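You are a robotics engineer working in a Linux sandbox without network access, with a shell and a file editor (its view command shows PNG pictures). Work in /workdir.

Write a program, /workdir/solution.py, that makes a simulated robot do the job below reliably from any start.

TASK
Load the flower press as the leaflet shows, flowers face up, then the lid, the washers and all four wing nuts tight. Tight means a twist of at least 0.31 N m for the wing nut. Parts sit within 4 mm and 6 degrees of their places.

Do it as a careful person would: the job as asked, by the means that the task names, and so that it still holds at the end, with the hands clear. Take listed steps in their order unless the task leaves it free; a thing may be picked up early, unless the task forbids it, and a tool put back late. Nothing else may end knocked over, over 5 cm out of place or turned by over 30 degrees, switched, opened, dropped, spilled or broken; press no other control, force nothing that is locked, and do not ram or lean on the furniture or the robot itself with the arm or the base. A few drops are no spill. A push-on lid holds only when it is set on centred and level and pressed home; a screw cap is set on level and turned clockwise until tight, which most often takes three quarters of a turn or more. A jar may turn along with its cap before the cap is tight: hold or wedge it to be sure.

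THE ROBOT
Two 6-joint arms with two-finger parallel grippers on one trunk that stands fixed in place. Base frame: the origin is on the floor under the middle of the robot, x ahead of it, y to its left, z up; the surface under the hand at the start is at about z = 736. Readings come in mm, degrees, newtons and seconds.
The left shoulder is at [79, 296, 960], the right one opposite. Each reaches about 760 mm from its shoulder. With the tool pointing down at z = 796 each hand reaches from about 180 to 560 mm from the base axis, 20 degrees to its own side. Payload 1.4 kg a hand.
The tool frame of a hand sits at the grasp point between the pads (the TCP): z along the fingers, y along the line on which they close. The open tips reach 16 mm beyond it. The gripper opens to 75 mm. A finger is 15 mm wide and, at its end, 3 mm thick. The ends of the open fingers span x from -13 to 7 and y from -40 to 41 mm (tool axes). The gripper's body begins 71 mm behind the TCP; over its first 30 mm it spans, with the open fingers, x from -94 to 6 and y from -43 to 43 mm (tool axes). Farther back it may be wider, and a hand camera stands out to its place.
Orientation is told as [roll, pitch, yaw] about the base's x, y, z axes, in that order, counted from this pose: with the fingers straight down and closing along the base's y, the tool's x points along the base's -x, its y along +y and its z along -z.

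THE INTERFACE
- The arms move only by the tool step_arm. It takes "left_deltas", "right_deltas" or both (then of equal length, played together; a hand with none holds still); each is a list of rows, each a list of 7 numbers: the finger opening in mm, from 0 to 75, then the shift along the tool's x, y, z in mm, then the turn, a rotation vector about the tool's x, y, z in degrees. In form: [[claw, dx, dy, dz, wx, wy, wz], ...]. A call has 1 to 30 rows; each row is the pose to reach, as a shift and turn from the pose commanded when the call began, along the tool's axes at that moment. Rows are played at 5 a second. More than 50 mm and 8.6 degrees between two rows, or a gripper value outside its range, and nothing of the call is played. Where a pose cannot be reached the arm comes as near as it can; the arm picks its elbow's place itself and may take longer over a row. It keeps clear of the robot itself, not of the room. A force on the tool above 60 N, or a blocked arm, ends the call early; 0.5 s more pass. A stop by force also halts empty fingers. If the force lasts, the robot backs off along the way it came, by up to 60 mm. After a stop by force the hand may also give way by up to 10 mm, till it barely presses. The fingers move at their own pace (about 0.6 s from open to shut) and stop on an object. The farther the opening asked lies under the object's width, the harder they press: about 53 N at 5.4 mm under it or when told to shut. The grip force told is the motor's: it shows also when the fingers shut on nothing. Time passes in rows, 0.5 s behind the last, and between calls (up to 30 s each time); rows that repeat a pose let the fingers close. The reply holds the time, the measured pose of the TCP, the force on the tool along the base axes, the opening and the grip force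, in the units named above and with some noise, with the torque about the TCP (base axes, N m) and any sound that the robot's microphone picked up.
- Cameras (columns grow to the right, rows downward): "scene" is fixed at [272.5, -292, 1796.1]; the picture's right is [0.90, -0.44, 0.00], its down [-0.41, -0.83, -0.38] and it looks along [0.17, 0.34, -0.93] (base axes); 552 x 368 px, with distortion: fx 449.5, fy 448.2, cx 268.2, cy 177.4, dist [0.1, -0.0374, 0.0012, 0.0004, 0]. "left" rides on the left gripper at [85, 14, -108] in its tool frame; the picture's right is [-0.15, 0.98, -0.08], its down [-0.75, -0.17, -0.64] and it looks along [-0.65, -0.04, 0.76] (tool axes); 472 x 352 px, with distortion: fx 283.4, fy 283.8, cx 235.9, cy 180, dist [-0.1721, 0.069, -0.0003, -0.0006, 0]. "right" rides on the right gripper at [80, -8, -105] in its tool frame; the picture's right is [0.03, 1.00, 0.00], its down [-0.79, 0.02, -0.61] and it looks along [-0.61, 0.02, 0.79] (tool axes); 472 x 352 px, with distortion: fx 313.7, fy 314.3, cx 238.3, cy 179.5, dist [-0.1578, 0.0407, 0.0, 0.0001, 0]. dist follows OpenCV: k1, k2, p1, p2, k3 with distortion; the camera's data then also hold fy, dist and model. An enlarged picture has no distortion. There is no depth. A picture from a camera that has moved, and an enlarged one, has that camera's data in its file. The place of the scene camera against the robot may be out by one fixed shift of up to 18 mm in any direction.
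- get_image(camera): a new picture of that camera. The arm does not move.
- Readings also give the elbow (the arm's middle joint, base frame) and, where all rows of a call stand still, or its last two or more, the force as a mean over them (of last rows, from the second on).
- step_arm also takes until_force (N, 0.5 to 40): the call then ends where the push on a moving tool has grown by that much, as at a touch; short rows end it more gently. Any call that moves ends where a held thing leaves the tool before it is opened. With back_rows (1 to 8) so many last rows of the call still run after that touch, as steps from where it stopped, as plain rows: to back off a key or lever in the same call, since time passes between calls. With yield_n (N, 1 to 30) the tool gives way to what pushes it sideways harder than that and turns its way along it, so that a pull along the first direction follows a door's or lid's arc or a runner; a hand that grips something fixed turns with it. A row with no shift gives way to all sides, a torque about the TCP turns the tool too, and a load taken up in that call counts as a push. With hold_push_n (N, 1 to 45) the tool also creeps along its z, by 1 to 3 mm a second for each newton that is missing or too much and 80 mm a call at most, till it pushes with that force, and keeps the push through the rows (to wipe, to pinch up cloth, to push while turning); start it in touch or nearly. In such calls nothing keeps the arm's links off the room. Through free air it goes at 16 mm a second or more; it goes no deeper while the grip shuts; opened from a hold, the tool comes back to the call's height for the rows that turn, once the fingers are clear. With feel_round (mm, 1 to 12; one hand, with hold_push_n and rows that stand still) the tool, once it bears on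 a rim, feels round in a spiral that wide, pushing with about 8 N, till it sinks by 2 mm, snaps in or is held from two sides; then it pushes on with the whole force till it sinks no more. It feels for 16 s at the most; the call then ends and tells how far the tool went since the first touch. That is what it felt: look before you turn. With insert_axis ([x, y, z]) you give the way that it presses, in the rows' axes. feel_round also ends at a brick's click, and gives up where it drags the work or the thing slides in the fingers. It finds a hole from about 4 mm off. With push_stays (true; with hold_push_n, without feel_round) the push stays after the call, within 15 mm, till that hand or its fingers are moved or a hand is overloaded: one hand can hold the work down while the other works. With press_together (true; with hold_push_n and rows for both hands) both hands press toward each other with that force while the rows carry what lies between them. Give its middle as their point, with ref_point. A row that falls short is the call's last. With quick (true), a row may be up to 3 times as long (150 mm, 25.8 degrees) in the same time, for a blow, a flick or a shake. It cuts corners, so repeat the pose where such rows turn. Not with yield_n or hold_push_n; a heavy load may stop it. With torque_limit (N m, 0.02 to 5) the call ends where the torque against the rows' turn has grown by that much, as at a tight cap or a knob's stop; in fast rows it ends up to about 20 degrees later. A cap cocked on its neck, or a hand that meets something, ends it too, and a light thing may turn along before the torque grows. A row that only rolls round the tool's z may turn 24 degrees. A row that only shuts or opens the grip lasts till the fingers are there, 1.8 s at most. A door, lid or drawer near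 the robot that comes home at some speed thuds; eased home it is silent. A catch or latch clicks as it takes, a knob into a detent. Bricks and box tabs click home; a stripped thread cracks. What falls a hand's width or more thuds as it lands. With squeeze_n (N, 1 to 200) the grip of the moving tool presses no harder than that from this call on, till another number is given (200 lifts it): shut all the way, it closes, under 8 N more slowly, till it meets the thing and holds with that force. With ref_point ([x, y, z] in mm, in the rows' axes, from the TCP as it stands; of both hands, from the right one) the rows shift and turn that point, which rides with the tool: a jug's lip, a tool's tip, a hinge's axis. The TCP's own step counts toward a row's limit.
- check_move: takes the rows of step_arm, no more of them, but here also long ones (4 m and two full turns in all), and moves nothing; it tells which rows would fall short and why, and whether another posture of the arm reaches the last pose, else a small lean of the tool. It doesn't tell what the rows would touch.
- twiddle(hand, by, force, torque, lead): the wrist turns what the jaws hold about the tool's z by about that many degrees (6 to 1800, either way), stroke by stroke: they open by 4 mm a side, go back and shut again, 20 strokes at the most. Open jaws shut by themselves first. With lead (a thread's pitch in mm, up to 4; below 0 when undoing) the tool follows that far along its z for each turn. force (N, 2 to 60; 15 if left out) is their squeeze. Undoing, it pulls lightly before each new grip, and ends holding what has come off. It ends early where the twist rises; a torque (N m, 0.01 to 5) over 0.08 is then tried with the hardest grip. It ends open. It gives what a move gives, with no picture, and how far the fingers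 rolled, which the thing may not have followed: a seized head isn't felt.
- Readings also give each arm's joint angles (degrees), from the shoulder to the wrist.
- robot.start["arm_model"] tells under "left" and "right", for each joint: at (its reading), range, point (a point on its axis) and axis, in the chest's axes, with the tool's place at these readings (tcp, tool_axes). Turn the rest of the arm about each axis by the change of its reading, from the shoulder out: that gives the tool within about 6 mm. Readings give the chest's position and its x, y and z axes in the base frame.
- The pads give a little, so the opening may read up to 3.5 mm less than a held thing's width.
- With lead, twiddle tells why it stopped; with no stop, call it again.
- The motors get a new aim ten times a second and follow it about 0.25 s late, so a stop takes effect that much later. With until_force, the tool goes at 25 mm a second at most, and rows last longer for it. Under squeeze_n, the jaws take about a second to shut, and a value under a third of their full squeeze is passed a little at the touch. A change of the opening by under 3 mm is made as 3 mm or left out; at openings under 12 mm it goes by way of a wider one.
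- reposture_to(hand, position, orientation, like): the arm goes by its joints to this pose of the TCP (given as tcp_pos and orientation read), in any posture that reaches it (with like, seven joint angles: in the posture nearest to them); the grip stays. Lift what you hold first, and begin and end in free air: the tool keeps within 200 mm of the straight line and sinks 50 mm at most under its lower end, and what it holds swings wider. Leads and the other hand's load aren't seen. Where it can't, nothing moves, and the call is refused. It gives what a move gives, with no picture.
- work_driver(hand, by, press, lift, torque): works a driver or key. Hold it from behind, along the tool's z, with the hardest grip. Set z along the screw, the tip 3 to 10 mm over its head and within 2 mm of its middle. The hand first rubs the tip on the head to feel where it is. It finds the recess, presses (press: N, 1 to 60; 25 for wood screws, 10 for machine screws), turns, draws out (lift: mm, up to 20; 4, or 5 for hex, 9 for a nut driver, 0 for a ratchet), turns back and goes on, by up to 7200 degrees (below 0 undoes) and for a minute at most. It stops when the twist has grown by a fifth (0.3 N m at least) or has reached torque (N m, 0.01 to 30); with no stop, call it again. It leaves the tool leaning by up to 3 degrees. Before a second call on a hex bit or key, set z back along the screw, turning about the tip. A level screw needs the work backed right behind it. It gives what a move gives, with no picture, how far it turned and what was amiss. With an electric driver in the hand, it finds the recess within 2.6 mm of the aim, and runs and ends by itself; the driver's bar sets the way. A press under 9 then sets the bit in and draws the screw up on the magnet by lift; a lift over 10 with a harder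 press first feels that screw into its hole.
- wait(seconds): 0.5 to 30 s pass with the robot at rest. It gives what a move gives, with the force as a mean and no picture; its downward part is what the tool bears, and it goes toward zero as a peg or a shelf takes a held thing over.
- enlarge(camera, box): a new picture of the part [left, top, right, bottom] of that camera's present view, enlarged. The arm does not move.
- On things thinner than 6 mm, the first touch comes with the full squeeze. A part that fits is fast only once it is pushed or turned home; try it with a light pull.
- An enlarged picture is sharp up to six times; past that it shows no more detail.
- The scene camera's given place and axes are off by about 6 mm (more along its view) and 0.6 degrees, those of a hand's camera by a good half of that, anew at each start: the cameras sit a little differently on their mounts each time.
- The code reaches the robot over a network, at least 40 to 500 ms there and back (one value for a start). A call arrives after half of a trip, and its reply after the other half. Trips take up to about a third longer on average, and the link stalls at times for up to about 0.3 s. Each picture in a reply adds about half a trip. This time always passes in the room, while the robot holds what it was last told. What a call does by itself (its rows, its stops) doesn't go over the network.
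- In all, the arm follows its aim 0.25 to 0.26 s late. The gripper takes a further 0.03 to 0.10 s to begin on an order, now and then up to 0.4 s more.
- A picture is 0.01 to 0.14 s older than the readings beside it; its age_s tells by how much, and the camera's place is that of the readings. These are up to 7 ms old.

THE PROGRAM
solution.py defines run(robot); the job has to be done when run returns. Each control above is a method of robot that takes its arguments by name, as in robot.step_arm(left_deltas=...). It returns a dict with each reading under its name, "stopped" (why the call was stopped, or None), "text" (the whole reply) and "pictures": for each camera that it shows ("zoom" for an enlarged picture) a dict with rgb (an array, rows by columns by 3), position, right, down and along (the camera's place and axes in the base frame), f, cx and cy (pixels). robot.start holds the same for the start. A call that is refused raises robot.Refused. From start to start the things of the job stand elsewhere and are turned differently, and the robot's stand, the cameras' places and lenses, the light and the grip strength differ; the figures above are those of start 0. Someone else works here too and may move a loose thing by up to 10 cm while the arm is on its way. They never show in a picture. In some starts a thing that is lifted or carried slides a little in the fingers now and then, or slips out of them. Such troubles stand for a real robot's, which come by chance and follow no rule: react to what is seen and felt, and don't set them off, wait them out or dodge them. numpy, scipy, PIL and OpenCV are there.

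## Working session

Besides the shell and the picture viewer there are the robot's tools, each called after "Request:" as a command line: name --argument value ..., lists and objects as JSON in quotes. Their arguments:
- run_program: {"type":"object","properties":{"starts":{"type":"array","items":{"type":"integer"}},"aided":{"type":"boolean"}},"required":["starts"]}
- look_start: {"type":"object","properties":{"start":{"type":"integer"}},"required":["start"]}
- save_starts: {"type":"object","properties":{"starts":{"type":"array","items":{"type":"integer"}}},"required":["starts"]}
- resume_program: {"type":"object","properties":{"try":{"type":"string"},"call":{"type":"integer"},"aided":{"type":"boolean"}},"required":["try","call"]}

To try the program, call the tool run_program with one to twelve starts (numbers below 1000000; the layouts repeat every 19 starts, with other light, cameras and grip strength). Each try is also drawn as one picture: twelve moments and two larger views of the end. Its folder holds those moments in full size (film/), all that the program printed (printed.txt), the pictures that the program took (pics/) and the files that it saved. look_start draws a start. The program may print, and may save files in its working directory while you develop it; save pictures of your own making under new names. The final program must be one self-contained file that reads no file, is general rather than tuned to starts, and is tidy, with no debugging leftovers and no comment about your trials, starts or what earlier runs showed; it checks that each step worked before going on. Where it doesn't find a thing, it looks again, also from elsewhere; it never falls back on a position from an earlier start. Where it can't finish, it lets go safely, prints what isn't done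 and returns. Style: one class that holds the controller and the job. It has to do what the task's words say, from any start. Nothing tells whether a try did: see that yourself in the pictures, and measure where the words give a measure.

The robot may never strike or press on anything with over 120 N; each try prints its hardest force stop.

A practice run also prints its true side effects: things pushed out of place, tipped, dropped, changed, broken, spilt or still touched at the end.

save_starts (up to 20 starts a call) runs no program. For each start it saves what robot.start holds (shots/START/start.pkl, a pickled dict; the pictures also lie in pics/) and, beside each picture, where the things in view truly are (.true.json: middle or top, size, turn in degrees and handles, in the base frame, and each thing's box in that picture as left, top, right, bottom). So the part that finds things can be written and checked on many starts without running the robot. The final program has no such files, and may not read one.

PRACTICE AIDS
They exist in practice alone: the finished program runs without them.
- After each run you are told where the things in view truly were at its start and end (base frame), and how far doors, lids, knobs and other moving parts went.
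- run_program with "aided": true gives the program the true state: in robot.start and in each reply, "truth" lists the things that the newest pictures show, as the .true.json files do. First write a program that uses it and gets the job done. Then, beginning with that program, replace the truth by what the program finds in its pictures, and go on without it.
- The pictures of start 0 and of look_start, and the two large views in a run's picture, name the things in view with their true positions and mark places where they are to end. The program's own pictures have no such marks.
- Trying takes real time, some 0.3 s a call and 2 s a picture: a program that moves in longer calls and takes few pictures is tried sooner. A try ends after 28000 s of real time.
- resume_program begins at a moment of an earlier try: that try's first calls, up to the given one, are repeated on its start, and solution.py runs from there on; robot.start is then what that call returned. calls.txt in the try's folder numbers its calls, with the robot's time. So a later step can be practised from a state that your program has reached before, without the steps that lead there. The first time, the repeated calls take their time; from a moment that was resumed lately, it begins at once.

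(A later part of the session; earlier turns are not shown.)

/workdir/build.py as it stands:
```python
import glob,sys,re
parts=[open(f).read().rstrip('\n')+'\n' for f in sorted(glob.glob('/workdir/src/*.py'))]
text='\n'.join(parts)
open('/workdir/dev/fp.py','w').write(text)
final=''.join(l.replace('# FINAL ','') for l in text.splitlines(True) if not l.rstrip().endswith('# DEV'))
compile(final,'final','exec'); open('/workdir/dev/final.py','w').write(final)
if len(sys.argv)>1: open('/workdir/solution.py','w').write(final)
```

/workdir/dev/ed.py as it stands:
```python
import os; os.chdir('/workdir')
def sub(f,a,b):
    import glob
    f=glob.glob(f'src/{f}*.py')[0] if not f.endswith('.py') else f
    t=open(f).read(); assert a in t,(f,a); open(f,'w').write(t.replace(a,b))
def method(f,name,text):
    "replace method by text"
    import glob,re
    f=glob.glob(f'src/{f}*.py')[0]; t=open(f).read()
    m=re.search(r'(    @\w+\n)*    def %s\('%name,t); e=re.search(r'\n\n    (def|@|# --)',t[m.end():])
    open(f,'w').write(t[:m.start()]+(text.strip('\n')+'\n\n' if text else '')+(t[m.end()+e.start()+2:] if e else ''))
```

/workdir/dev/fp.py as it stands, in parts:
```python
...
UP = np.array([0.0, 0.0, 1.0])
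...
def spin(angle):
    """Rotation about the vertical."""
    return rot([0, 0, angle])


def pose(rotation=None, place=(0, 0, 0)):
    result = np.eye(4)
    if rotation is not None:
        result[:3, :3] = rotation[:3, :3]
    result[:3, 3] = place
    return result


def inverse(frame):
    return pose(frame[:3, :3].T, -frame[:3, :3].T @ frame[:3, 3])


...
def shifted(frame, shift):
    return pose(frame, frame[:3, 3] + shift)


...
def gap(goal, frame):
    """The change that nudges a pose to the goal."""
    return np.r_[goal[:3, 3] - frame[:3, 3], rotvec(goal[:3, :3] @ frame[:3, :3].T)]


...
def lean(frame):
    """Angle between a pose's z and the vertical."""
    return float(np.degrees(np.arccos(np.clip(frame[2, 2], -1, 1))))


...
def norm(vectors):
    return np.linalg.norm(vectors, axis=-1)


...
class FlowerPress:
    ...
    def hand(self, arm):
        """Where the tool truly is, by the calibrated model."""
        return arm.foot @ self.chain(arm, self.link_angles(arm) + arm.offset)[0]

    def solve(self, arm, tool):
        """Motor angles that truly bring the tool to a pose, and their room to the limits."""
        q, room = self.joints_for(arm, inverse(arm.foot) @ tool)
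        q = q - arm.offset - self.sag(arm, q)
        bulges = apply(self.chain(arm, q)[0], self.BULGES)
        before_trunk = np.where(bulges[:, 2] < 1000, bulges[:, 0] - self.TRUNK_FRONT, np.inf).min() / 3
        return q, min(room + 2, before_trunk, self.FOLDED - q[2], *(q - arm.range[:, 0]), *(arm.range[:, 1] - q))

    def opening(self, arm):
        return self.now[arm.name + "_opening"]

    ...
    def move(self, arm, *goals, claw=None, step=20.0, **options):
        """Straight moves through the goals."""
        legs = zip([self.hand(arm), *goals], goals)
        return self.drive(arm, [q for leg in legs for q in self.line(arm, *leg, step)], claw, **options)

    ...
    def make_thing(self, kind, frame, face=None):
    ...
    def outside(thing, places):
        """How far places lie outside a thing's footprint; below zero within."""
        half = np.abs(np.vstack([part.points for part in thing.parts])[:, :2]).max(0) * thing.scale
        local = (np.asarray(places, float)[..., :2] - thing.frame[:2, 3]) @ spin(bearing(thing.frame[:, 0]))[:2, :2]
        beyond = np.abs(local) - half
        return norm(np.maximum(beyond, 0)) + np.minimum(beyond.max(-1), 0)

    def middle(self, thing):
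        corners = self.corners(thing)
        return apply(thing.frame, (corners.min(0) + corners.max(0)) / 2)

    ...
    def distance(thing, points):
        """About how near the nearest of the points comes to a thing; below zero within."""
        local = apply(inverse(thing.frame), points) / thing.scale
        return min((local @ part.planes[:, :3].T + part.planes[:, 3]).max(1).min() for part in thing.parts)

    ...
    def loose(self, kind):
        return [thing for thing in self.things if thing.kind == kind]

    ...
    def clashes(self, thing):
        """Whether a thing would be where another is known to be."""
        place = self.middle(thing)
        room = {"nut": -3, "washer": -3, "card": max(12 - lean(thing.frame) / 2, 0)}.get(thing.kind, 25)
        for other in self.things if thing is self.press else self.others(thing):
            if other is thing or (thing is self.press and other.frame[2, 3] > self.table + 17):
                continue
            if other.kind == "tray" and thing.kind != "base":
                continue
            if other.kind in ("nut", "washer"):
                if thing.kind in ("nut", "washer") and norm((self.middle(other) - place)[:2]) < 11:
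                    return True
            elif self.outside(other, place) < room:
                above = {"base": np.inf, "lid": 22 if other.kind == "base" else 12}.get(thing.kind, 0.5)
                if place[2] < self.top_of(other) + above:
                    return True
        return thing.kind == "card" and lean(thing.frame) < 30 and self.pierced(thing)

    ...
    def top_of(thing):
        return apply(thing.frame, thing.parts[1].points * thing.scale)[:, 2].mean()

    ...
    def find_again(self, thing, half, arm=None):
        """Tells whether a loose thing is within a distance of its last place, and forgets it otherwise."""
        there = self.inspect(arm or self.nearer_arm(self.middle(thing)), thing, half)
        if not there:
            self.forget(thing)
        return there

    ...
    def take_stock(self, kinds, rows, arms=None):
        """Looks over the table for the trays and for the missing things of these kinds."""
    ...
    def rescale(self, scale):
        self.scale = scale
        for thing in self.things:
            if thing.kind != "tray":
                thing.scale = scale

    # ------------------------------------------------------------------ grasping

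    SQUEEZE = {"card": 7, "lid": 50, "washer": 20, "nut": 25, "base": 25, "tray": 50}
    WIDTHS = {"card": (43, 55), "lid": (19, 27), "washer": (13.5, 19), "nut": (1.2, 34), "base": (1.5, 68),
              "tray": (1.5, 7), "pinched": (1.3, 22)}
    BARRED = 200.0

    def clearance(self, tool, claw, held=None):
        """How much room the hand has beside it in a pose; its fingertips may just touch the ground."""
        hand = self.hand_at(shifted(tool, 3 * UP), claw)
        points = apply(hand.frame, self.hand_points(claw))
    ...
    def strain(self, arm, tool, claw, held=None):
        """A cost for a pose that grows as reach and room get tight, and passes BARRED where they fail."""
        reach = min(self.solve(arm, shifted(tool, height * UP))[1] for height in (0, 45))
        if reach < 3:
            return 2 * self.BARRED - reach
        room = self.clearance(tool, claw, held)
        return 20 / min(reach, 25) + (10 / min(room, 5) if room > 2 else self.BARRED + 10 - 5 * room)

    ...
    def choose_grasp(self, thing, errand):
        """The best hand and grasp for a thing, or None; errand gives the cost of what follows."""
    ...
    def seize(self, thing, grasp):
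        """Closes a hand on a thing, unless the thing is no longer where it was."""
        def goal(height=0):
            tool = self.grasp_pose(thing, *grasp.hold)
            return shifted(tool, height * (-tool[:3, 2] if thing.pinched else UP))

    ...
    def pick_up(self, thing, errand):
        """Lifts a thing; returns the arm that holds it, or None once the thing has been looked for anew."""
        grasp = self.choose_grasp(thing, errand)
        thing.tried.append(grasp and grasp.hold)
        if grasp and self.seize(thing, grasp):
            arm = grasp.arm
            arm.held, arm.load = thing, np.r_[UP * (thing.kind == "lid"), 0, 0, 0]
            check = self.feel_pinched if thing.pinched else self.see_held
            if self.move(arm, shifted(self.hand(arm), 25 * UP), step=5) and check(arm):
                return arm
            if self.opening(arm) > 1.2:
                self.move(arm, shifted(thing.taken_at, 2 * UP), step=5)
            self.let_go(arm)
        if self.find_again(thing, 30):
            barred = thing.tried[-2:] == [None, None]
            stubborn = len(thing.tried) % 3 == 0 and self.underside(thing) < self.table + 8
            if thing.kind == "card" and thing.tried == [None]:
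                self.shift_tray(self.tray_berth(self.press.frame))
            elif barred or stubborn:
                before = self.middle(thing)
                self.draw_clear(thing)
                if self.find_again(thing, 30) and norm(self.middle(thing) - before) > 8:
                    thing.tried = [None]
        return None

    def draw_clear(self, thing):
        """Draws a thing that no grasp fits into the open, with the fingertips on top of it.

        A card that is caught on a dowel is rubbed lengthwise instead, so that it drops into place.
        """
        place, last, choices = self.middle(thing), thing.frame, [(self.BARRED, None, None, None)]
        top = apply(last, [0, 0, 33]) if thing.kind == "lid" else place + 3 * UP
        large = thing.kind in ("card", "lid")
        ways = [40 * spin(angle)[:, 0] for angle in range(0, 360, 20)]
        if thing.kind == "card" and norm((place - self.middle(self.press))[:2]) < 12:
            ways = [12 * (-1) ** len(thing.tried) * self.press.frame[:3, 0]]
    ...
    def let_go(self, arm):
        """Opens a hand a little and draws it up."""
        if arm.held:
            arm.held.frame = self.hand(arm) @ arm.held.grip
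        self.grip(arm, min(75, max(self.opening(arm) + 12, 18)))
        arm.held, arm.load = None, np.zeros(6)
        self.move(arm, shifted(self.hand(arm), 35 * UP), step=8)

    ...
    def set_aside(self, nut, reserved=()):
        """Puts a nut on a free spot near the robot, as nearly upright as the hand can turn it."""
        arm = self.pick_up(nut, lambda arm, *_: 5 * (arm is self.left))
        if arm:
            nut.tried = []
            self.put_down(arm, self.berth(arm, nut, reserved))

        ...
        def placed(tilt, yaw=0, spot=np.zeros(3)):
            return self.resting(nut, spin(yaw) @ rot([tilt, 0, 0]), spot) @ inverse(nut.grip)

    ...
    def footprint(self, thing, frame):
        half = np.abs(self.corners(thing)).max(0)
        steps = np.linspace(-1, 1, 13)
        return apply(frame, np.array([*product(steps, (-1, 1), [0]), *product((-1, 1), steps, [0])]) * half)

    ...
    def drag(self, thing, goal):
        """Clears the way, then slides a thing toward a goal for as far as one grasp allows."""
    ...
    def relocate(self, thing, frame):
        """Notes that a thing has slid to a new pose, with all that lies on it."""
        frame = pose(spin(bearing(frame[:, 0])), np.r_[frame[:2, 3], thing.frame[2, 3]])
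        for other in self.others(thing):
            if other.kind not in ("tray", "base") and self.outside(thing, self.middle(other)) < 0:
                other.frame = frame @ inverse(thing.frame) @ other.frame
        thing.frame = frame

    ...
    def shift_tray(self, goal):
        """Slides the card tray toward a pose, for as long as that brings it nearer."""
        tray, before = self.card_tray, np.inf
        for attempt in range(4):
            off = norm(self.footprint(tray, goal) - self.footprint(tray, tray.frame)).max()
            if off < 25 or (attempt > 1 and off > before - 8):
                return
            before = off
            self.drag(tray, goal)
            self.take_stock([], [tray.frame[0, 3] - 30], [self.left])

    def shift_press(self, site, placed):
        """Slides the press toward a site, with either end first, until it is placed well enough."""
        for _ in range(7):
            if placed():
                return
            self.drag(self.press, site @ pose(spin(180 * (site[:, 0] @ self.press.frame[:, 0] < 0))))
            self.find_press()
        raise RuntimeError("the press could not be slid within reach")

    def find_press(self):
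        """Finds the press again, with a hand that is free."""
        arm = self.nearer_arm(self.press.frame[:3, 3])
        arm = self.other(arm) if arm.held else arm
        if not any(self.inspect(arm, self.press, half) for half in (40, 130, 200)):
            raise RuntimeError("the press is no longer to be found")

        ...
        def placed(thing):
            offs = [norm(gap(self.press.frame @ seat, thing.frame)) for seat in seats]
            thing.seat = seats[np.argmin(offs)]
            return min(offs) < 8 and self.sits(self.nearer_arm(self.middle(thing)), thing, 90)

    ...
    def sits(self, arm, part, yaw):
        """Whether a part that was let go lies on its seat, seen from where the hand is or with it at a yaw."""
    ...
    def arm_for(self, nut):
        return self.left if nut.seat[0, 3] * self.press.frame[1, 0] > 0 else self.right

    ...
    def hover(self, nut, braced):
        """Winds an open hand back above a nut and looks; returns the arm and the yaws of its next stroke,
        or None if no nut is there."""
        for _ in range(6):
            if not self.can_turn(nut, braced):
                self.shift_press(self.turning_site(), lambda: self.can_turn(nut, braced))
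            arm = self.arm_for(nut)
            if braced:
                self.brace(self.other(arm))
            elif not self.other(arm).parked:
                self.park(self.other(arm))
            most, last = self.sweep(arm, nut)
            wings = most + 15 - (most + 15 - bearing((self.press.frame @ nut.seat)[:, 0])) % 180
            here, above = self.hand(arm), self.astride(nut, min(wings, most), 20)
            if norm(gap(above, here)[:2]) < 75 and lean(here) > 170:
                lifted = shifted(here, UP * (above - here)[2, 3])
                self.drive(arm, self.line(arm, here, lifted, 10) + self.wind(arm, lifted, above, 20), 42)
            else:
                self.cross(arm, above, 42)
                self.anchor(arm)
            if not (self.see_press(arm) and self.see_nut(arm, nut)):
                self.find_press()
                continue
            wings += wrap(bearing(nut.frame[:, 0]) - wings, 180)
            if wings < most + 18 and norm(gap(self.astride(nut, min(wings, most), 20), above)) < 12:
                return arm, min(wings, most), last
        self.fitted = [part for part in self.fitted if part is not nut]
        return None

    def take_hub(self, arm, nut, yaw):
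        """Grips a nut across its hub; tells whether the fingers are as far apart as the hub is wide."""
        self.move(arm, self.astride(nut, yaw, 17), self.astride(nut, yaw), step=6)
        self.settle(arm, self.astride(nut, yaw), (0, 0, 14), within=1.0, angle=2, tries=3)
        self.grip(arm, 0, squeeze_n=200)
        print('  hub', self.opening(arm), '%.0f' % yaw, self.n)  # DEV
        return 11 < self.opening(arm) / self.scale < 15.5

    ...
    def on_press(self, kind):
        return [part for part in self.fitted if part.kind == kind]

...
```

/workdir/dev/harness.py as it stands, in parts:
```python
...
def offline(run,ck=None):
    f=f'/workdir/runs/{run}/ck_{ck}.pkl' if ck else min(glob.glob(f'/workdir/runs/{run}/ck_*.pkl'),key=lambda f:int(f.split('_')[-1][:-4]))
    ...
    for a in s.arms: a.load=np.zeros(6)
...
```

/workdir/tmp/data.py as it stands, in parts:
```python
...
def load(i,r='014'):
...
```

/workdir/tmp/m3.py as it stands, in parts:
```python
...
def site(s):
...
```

```bash
cd /workdir && python3 - <<'E'
import sys
sys.path.insert(0,'/workdir/dev')
from ed import *
method('70','drag','''    def clear_way(self, thing, goal):
        """Takes away the nuts that a thing would meet as it slides to a goal."""
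        def in_way(nut):
            room = [self.outside(ghost, self.middle(nut)) for ghost in (thing, *swept[1:])]
            cramped = room[-1] < 45 + lean(nut.frame) / 2 and None not in nut.tried
            return room[0] > 0 and (min(room[1:]) < 32 or cramped)

        swept = [self.ghost(thing, frame) for frame in self.route(thing, goal)]
        for _ in range(10):
            known = self.loose("nut")
            for nut in sorted(filter(in_way, known), key=lambda nut: len(nut.tried))[:1]:
                self.set_aside(nut, swept)
                if len(self.loose("nut")) < len(known):
                    self.take_stock(["nut"], [np.clip(nut.frame[0, 3], 300, 520)])

    def slide(self, thing, goal):
        """Slides a thing toward a goal for as far as one grasp allows; the lid's knob is held up a little."""
        def reached(arm, grip):
            return [*(self.solve(arm, frame @ inverse(grip))[1] > 3 for frame in route), False].index(False)

        route = self.route(thing, goal)
        grasp = self.choose_grasp(thing, lambda arm, _, grip: len(route) - reached(arm, grip))
        thing.tried.append(grasp and grasp.hold)
        if grasp and self.seize(thing, grasp):
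            arm, rise = grasp.arm, 2.5 * (thing is self.press and len(self.on_press("lid")))
            steps = route[:max(1, reached(arm, thing.grip))]
            level = [shifted(frame, UP * ((thing.frame - frame)[2, 3] + rise)) for frame in steps]
            tools = [frame @ inverse(thing.grip) for frame in level]
            self.move(arm, *tools, step=8)
            for _ in range(3):
                short = gap(tools[-1], self.hand(arm))[:2]
                print('  dragged', gap(tools[-1], self.hand(arm)))  # DEV
                if norm(short) > 8 and self.opening(arm) > thing.width / 2:
                    arm.load[:2] += np.clip(0.15 * short, -5, 5)
                    self.move(arm, tools[-1], step=8)
            arm.load = np.zeros(6)
            self.relocate(thing, self.hand(arm) @ thing.grip)
            self.let_go(arm)
            thing.tried = []

    def make_room(self, thing):
        """Slides the press a little away from a thing that lies too close to it."""
        def cost(site):
            room = min(self.outside(other, self.footprint(self.press, site)).min() for other in beside)
            freed = self.outside(self.ghost(self.press, site), self.middle(thing))
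            return 3 * max(2 - room, 0) - freed + norm(site[:2, 3] - [350, 20]) / 4

        beside = [other for other in self.things if self.outside(self.press, self.middle(other)) > 0]
        sites = [shifted(self.press.frame, 45 * spin(angle)[:, 0]) for angle in range(0, 360, 15)]
        self.slide(self.press, min(sites, key=cost))
        self.find_press()

    @staticmethod
    def ghost(thing, frame):
        """A thing's shape in another pose."""
        return Record(parts=thing.parts, scale=thing.scale, frame=frame)
''')
sub('70','''            self.drag(tray, goal)
''','''            self.clear_way(tray, goal)
            self.slide(tray, goal)
''')
sub('70','''            self.drag(self.press, site @ pose(spin(180 * (site[:, 0] @ self.press.frame[:, 0] < 0))))
''','''            goal = site @ pose(spin(180 * (site[:, 0] @ self.press.frame[:, 0] < 0)))
            self.clear_way(self.press, goal)
            self.slide(self.press, goal)
''')
sub('70','''        for _ in range(7):
            if placed():''','''        for _ in range(14):
            if placed():''')
sub('60','''            elif barred or stubborn:
                before = self.middle(thing)
                self.draw_clear(thing)
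                if self.find_again(thing, 30) and norm(self.middle(thing) - before) > 8:
                    thing.tried = [None]
        return None
''','''            elif barred or stubborn:
                self.dislodge(thing)
        return None

    def dislodge(self, thing):
        """Gets a thing out of a corner: draws it into the open, or else slides the press away from it."""
        before = self.middle(thing)
        self.draw_clear(thing)
        if not self.find_again(thing, 30):
            return
        if norm(self.middle(thing) - before) > 8:
            thing.tried = [None]
        elif 0 < self.outside(self.press, self.middle(thing)) < 40:
            self.make_room(thing)
            thing.tried = [None]
            self.find_again(thing, 30)
''')
sub('60','"base": 25, "tray": 50}','"base": 50, "tray": 50}')
sub('85','return 11 < self.opening','return 10 < self.opening')
sub('85','''        self.fitted = [part for part in self.fitted if part is not nut]
        return None''','''        if not any(self.sits(self.arm_for(nut), nut, yaw) for yaw in (0, 90)):
            self.fitted = [part for part in self.fitted if part is not nut]
        return None''')
sub('85','''or None if no nut is there.''','''or None if the nut is not seen there.''')
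sub('55','''                if place[2] < self.top_of(other) + above:''','''                if place[2] < self.top_of(other) + above or self.distance(other, [place]) < -4:''')
E
grep -n "self.drag(" src/*.py; python3 build.py; cat > tmp/k1.py <<'E'
import sys; sys.path.insert(0,'/workdir/dev')
from harness import *
run='034_start39'; s=offline(run,1022); print([t.kind for t in s.things],[t.kind for t in s.fitted])
s.press.frame=pose(spin(-127),[343,59,s.table]); 
s.things=[t for t in s.things if t.kind!='nut']
s.parts_tray.frame=pose(spin(2),[537,-90,s.table]); s.card_tray.frame=pose(spin(0),[550,425,s.table])
nut=s.make_thing('nut',pose(spin(127),[265,5,s.table])); s.things.append(nut)
print(s.outside(s.press,s.middle(nut)),s.choose_grasp(nut,lambda *_:0) is None)
def sl(t,g): print('slide',g[:3,3]); t.frame=g
s.slide=sl; s.find_press=lambda:None
s.make_room(nut); print(s.outside(s.press,s.middle(nut)),s.choose_grasp(nut,lambda *_:0) is None)
for st in s.STUDS:
    seats=s.seats('nut',(*st,65),None)
    def bs(arm,thing,grip): return min(s.strain(arm,shifted(s.press.frame@x@inverse(grip),7*UP),18,thing) for x in seats)
    s.choose_grasp(nut,bs)
E
python3 tmp/k1.py
```

```text
['tray', 'tray', 'base', 'nut', 'nut'] ['card', 'card', 'card', 'card', 'card', 'card', 'card', 'lid', 'washer', 'washer', 'washer', 'washer', 'nut']
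grasp nut [265.     5.   753.69] None
15.441711470867261 True
slide [374.82  90.82 745.3 ]
grasp nut [265.     5.   753.69] ('right', [(0, 0, 6.5), 180, 14, 0, 0], 18, '5.5')
60.00377456423794 False
grasp nut [265.     5.   753.69] ('left', [(0, 0, 6.5), 180, 14, 0, 0], 18, '8.6')
grasp nut [265.     5.   753.69] ('left', [(0, 0, 6.5), 180, 14, 0, 0], 18, '8.6')
grasp nut [265.     5.   753.69] ('left', [(0, 0, 6.5), 180, 14, 0, 0], 18, '8.6')
grasp nut [265.     5.   753.69] ('left', [(0, 0, 6.5), 180, 14, 0, 0], 18, '8.6')
```

```bash
cd /workdir && cat > tmp/k2.py <<'E'
import sys,glob,json,os,numpy as np
for run in sys.argv[1:]:
    L=[l.split() for l in open(f'/workdir/runs/{run}/calls.txt')]
    calls=[l for l in L if l[3]=='enlarge']
    stops=[int(float(a[1])) for a,b in zip(L[8:],L[9:]) if a[3]==b[3]=='reposture_to']
    pics=sorted(glob.glob(f'/workdir/runs/{run}/pics/*zoom.json'),key=lambda p:int(os.path.basename(p).split('_')[0]))
    ev=[]
    for c,p in zip(calls,pics):
        j=json.load(open(p)); pos=np.array(j['position']); t=float(c[1])
        if t<330: continue
        k=('S' if j['f']<300 else 'p' if j['f']<700 else 'i') if pos[2]>1020 else 'L' if pos[2]<925 else 'H' if pos[2]<1000 else None
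        if not k: continue
        if ev and ev[-1][0]==k and (k in 'Spi' or np.linalg.norm(pos-ev[-1][3])<60): ev[-1][1]+=1; ev[-1][3]=pos
        else: ev.append([k,1,int(t),pos,os.path.basename(p).split('_')[0]])
    print(run,'stops',stops,' '.join(f'{k}{n}'+(f'@{f}' if (k=='H' and n>30) or k=='S' else '') for k,n,t,_,f in ev))
E
python3 tmp/k2.py $(cd runs; ls -d 039_start10[0-4689] 039_start11*)
```

```text
039_start100 stops [] S6@240 L5 i1 H1 L4 p2 H2 H1 H2 L5 H7 L6 H2 L5 H16 L6 H2 L5 H7 L6 H2 L5 H10 L6 H2 L5 H10 L21 H2 L5 H7 L6 H2 L6 H7 L6 H2 L5 S6@789 L5 L4 L11 S11@853 i1 H1 i1 H1 i1 H1 i1 L5 H5 L2 H2 L5 H11 L5 H7 L2 H2 L5 H11 L5 H13 L5 H9 L5 H9 L6 H9 H2 H50@1241 H52@1494 H4 p2 H4 p2 H2 H2 H2 H2 H4 H2 H2 H4 H2 H2 H4 H4 p2 H4 H4 H4
039_start101 stops [] L4 S6@247 H1 L3 p2 H2 H1 H2 H1 L5 H19 L3 H2 L5 H10 L3 H2 L5 H10 L3 H2 L5 H10 L3 H2 L5 H13 L6 H2 L5 H10 L6 H2 L5 H10 L3 H2 L5 S6@749 H1 L4 H4 H11 S11@813 i8 L7 H11 L5 H11 L5 H9 L5 H9 L5 H11 L1 i2 L5 H11 L5 H11 S11@1144 i1 L5 H13 H2 H42@1229 H44@1442 H4 p2 H2 H4 H2 H2 H8 H2 H4 H2 H2 H2 H6 H2 H4 p2 H4 H4
039_start102 stops [] L1 S6@224 L5 i1 L4 p2 H2 H1 H1 H2 H1 L5 H7 L6 H2 L5 H10 L3 H2 L5 H7 L6 H2 L5 H7 L6 H2 L5 H7 L6 H2 L5 L13 H2 L5 H7 L6 H2 L4 S6@667 L5 L12 S11@724 i1 H1 i3 H1 L5 H7 L2 H2 L5 H5 L2 H2 L5 H9 L2 H2 L5 H5 L2 H2 L5 H11 L5 H9 L5 H15 L5 H9 H2 H20 H2 H20 H22 H4 p2 H2 H22 H2 H2 H2 H2 H8 H2 H4 H2 H4 H2 H5
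039_start103 stops [] L4 S6@232 H1 L3 p2 H1 L3 p2 H2 H1 H1 H2 L5 H10 L3 H2 L5 H7 L6 H2 L5 H13 L3 H2 L5 H7 L6 H2 L5 H7 L6 H2 L5 H7 L6 H2 L6 H7 L6 H2 L4 S6@665 L5 L21 S11@740 i4 L5 H5 L2 H2 L5 H9 L5 H15 L5 H9 L5 H9 L5 H11 L5 H11 L5 H11 H2 H28 H2 H28 H30 H2 H26 H4 p2 H2 H4 p2 H1 L3 p2 H1 L3 p2 H2 H4 H2 H2 H10 H2 H4 H2 H2 H6
039_start104 stops [] L4 S6@228 L5 i2 H1 L3 p2 H2 H2 H1 L5 H13 L3 H2 L5 H13 L3 H2 L5 H10 L3 H2 L5 H7 L1 H2 L3 H2 L5 H10 L3 H2 L5 H10 L3 H2 L5 H10 L3 H2 L4 S6@680 L5 H4 L17 S11@749 i4 L5 H15 L5 H9 L5 H9 L5 H7 L2 H2 L5 H13 L5 H9 L1 i2 L5 H15 S11@1100 i2 L5 H9 H2 H28 H2 H28 H50@1446 H4 p2 H2 H8 H2 H2 H2 H2 H4 H2 H2 H10 H2 H2 H2 H4
039_start106 stops [] i1 H1 i7 L4 S6@250 L4 S6@278 H2 L2 p2 H3 H2 L5 H10 L3 H2 L5 H7 L6 H2 L5 H7 L6 H2 L5 H10 L3 H2 L5 H7 L6 H2 L5 H7 L6 H2 L5 H7 L6 H2 L4 S6@677 L5 L10 H2 S11@729 i1 H1 i3 H1 L5 H9 L5 H5 L2 H2 L1 i1 L5 H11 i3 L6 H9 L5 H13 L5 H9 L5 H15 L5 H9 H2 H20 H2 H20 H2 H24 p2 H22 H2 H6 H2 H2 H6 H4 p2 H4 H2 H6 H6 H2 H4 p2 H4 H5
039_start108 stops [] i6 L4 S6@224 L6 i2 H1 L3 p2 H1 H2 H1 H2 H1 L5 H10 L3 H2 L5 H7 L6 H2 L5 H7 L6 H2 L5 H7 L6 H2 L5 H13 L6 H2 L5 H7 L6 H2 L5 H10 L6 H2 L4 S6@699 L5 H4 H17 S11@781 i6 L5 H11 L2 H2 L5 H5 L2 H2 L5 H5 L2 H2 L5 H7 L2 H2 L5 H11 L5 H9 L5 i2 L5 H9 L5 i2 L5 i2 L5 H9 H2 H20 H2 H20 H22 H4 p2 H22 H2 H8 H4 p2 H2 H4 H2 H2 H4 H2 H4 H2 H5 H4 p2 H4
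039_start109 stops [] L1 S6@230 H1 L3 p2 H1 H3 H1 H2 H1 L5 H7 L6 H2 L5 H4 L12 H2 L5 H4 L9 H2 L5 H7 L6 H2 L5 L13 H2 L5 H4 L12 H2 L5 L4 H3 L6 H2 L4 S6@673 L4 S6@701 L5 L1 p2 L4 L8 S11@769 i1 H1 i1 H1 i1 H3 i1 H1 H1 i1 H1 i2 H1 H1 i4 H1 i15 L5 H13 L5 H7 L2 H2 L6 H7 L2 H2 S11@1042 i1 H1 i1 H1 i1 H1 i1 H1 L5 H11 L5 H3 L6 H2 i1 L5 i1 L5 i1 L7 i1 L5 H9 i1 H1 i2 L7 i1 L5 H15 i2 H1 i1 H1 i1 H1 L5 i1 L5 i1 L5 H13 H24 H2 H22 H24 H24 H4 p2 H2 H4 H2 H2 H2 H2 H4 H2 H2 H6 H5
039_start110 stops [] L5 i1 L4 p2 H2 H1 H2 H1 L5 H7 L6 H2 L5 H10 L6 H2 L5 H10 L6 H2 L5 H7 L6 H2 L5 H7 L6 H2 L5 H7 L6 H2 L6 H7 L6 H2 L4 S6@724 L6 L15 S11@798 i1 H1 i1 H1 i1 H1 i1 H1 L5 H3 L4 H2 L5 H5 L2 H2 L5 H5 L2 H2 L5 H5 L2 H2 L5 H13 L5 H11 L5 H7 L2 H2 L5 H11 H2 H24 H2 H24 H26 H2 H24 H4 p2 H2 H2 H2 H2 H2 H2 H2 H2 H2 H8 H2 H6 H5
039_start111 stops [] S6@230 L5 i1 H1 L3 p2 H2 H1 H2 L5 H10 L6 H2 L5 H7 L6 H2 L5 H7 L6 H2 L5 H7 L6 H2 L5 H13 L3 H2 L5 H7 L6 H2 L5 H7 L6 H2 L4 S6@683 L5 L18 S11@746 i5 L5 H9 L5 H15 L5 H39@892 L5 H9 L5 H9 L5 H9 L5 H17 L5 H9 H2 H26 H2 H26 H56@1463 H4 p2 H2 H6 H4 p2 H2 H4 H2 H2 H2 H2 H2 H4 H5 H4 p2 H2 H2 H4
```

```bash
cd /workdir && ls && cp -r src src_040 && python3 build.py x && cp solution.py solution_040.py && wc -l solution.py && awk 'length>120' solution.py | head && python3 -c "import solution; print('ok')" && (python3 -m pyflakes solution.py 2>&1 | head) ; diff solution_039.py solution.py | head -400
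```

```text
build.py
cache
dev
old_cache
pics
runs
shots
solution.py
solution_039.py
src
src_029
src_033
src_034
src_036
src_038
src_039
start0
tmp
2410 solution.py
ok
python3.13: No module named pyflakes
553,554c553,555
<         elif kind == "stud":
<             parts = [post(0, 0, *self.THREAD), post(0, 0, (2, self.STUD_TOP), (2, self.STUD_TOP + 0.02))]
---
>         elif kind in ("stud", "tip"):
>             profile = self.THREAD if kind == "stud" else [(3, 67), *self.THREAD[1:]]
>             parts = [post(0, 0, *profile), post(0, 0, (2, self.STUD_TOP), (2, self.STUD_TOP + 0.02))]
569c570
<                       askew=False, face_down=False, pinched=False, tight=False, stop=None)
---
>                       screens=None, askew=False, face_down=False, pinched=False, tight=False, stop=None)
579c580
<         return Record(kind="tray", face=None, parts=parts, frame=frame, scale=1.0, tried=[], askew=False)
---
>         return Record(kind="tray", face=None, parts=parts, frame=frame, scale=1.0, tried=[], screens=None, askew=False)
896c897
<         for other in [] if alone else self.others(thing):
---
>         for other in [] if alone else thing.screens or self.others(thing):
968c969
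<     def nearby(thing):
---
>     def nearby(thing, step=2.5):
970c971
<         return [shifted(thing.frame, (x, y, 0)) for x, y in ((0, 0), (2.5, 0), (-2.5, 0), (0, 2.5), (0, -2.5))]
---
>         return [shifted(thing.frame, (x, y, 0)) for x, y in ((0, 0), (step, 0), (-step, 0), (0, step), (0, -step))]
1165c1166
<                 if place[2] < self.top_of(other) + above:
---
>                 if place[2] < self.top_of(other) + above or self.distance(other, [place]) < -4:
1378c1379
<     SQUEEZE = {"card": 7, "lid": 50, "washer": 20, "nut": 25, "base": 25, "tray": 50}
---
>     SQUEEZE = {"card": 7, "lid": 50, "washer": 20, "nut": 25, "base": 50, "tray": 50}
1549,1552c1550
<                 before = self.middle(thing)
<                 self.draw_clear(thing)
<                 if self.find_again(thing, 30) and norm(self.middle(thing) - before) > 8:
<                     thing.tried = [None]
---
>                 self.dislodge(thing)
1554a1553,1565
>     def dislodge(self, thing):
>         """Gets a thing out of a corner: draws it into the open, or else slides the press away from it."""
>         before = self.middle(thing)
>         self.draw_clear(thing)
>         if not self.find_again(thing, 30):
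>             return
>         if norm(self.middle(thing) - before) > 8:
>             thing.tried = [None]
>         elif 0 < self.outside(self.press, self.middle(thing)) < 40:
>             self.make_room(thing)
>             thing.tried = [None]
>             self.find_again(thing, 30)
> 
1748,1752c1759,1760
<     def drag(self, thing, goal):
<         """Clears the way, then slides a thing toward a goal for as far as one grasp allows."""
<         def reached(arm, grip):
<             return [*(self.solve(arm, frame @ inverse(grip))[1] > 3 for frame in route), False].index(False)
< 
---
>     def clear_way(self, thing, goal):
>         """Takes away the nuts that a thing would meet as it slides to a goal."""
1758,1759c1766
<         route = self.route(thing, goal)
<         swept = [Record(parts=thing.parts, scale=thing.scale, frame=frame) for frame in route]
---
>         swept = [self.ghost(thing, frame) for frame in self.route(thing, goal)]
1761c1768,1769
<             for nut in sorted(filter(in_way, self.loose("nut")), key=lambda nut: len(nut.tried))[:1]:
---
>             known = self.loose("nut")
>             for nut in sorted(filter(in_way, known), key=lambda nut: len(nut.tried))[:1]:
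1762a1771,1779
>                 if len(self.loose("nut")) < len(known):
>                     self.take_stock(["nut"], [np.clip(nut.frame[0, 3], 300, 520)])
> 
>     def slide(self, thing, goal):
>         """Slides a thing toward a goal for as far as one grasp allows; the lid's knob is held up a little."""
>         def reached(arm, grip):
>             return [*(self.solve(arm, frame @ inverse(grip))[1] > 3 for frame in route), False].index(False)
> 
>         route = self.route(thing, goal)
1766c1783
<             arm = grasp.arm
---
>             arm, rise = grasp.arm, 2.5 * (thing is self.press and len(self.on_press("lid")))
1768c1785
<             level = [shifted(frame, UP * (thing.frame - frame)[2, 3]) for frame in steps]
---
>             level = [shifted(frame, UP * ((thing.frame - frame)[2, 3] + rise)) for frame in steps]
1780a1798,1814
>     def make_room(self, thing):
>         """Slides the press a little away from a thing that lies too close to it."""
>         def cost(site):
>             room = min(self.outside(other, self.footprint(self.press, site)).min() for other in beside)
>             freed = self.outside(self.ghost(self.press, site), self.middle(thing))
>             return 3 * max(2 - room, 0) - freed + norm(site[:2, 3] - [350, 20]) / 4
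> 
>         beside = [other for other in self.things if self.outside(self.press, self.middle(other)) > 0]
>         sites = [shifted(self.press.frame, 45 * spin(angle)[:, 0]) for angle in range(0, 360, 15)]
>         self.slide(self.press, min(sites, key=cost))
>         self.find_press()
> 
>     @staticmethod
>     def ghost(thing, frame):
>         """A thing's shape in another pose."""
>         return Record(parts=thing.parts, scale=thing.scale, frame=frame)
> 
1837c1871,1872
<             self.drag(tray, goal)
---
>             self.clear_way(tray, goal)
>             self.slide(tray, goal)
1842c1877
<         for _ in range(7):
---
>         for _ in range(14):
1845c1880,1882
<             self.drag(self.press, site @ pose(spin(180 * (site[:, 0] @ self.press.frame[:, 0] < 0))))
---
>             goal = site @ pose(spin(180 * (site[:, 0] @ self.press.frame[:, 0] < 0)))
>             self.clear_way(self.press, goal)
>             self.slide(self.press, goal)
2089,2095c2126,2129
<         view, found = self.close_up(arm, nut, 6), []
<         for yaw in sorted(range(-90, 90, 15), key=abs):
<             nut.frame = self.press.frame @ nut.seat @ pose(spin(yaw))
<             found.append((self.fit(nut, [view], [1, 1, 0, 0, 0, 6], 3), nut.frame))
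<             if found[-1][0] > 0.82:
<                 break
<         support, nut.frame = max(found, key=lambda pair: pair[0])
---
>         view, spread = self.close_up(arm, nut, 6), [1, 1, 0, 0, 0, 6]
>         starts = [nut.frame @ pose(spin(yaw)) for yaw in sorted(range(-90, 90, 15), key=abs)]
>         self.best_fit(nut, starts, [view], spread, 3, enough=0.84)
>         support = self.best_fit(nut, self.nearby(nut, 1.2), [view], spread, 2, enough=0.88)
2098,2099c2132,2135
<         seen, stud = nut.frame, self.make_thing("stud", self.press.frame @ pose(None, nut.seat[:3, 3] * [1, 1, 0]))
<         nut.seat = pose(inverse(self.press.frame) @ seen, np.minimum(nut.seat[:3, 3], self.STARTED * self.scale))
---
>         last, seen = nut.seat, inverse(self.press.frame) @ nut.frame
>         tips = [self.see_tip(nut, view, seen, height * self.scale) for height in np.arange(59, 67, 1.5)]
>         support, seat = max(tips, key=lambda pair: pair[0] - abs(pair[1] - last)[2, 3] / 80)
>         nut.seat = seat if support > 0.5 else pose(seen, last[:3, 3])
2101,2109c2137,2149
<         if self.fit(stud, [view], [0.7, 0.7, 0, 0, 0, 0], 1.5) < 0.5:
<             return False
<         ray = seen[:3, 3] + 9 * UP - view.frame[:3, 3]
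<         nut.frame = shifted(seen, ray * ((stud.frame - seen)[:2, 3] @ ray[:2]) / (ray[:2] @ ray[:2]))
<         seat = inverse(self.press.frame) @ nut.frame
<         if norm(self.STUDS * self.scale - seat[:2, 3]).min() > 3:
<             return False
<         nut.seat = seat
<         return True
---
>         return support > 0.5
> 
>     def see_tip(self, nut, view, seen, height):
>         """How well a stud's tip fits the hole of a nut seen at about a height, and the nut's seat that follows."""
>         ray = seen[:3, 3] + 9 * UP - apply(inverse(self.press.frame), view.frame[:3, 3])
>         foot = shifted(seen, ray * (height - seen[2, 3]) / ray[2] - height * UP)
>         tip = self.make_thing("tip", self.press.frame @ foot)
>         nut.frame, tip.screens = shifted(tip.frame, UP * min(height, self.STARTED * self.scale)), [nut]
>         support = self.fit(tip, [view], [0.4, 0.4, 0, 0, 0, 0], 1.0)
>         axis = apply(inverse(self.press.frame), tip.frame[:3, 3])[:2]
>         seat = shifted(seen, ray * ((axis - seen[:2, 3]) @ ray[:2]) / (ray[:2] @ ray[:2]))
>         plausible = norm(self.STUDS * self.scale - axis).min() < 4.5 and abs(seat[2, 3] - height) < 1.5
>         return plausible * (support - norm(axis - seat[:2, 3]) / 5), seat
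2162c2202
<         or None if no nut is there."""
---
>         or None if the nut is not seen there."""
2186c2226,2227
<         self.fitted = [part for part in self.fitted if part is not nut]
---
>         if not any(self.sits(self.arm_for(nut), nut, yaw) for yaw in (0, 90)):
>             self.fitted = [part for part in self.fitted if part is not nut]
2194c2235
<         return 11 < self.opening(arm) / self.scale < 15.5
---
>         return 10 < self.opening(arm) / self.scale < 15.5
```

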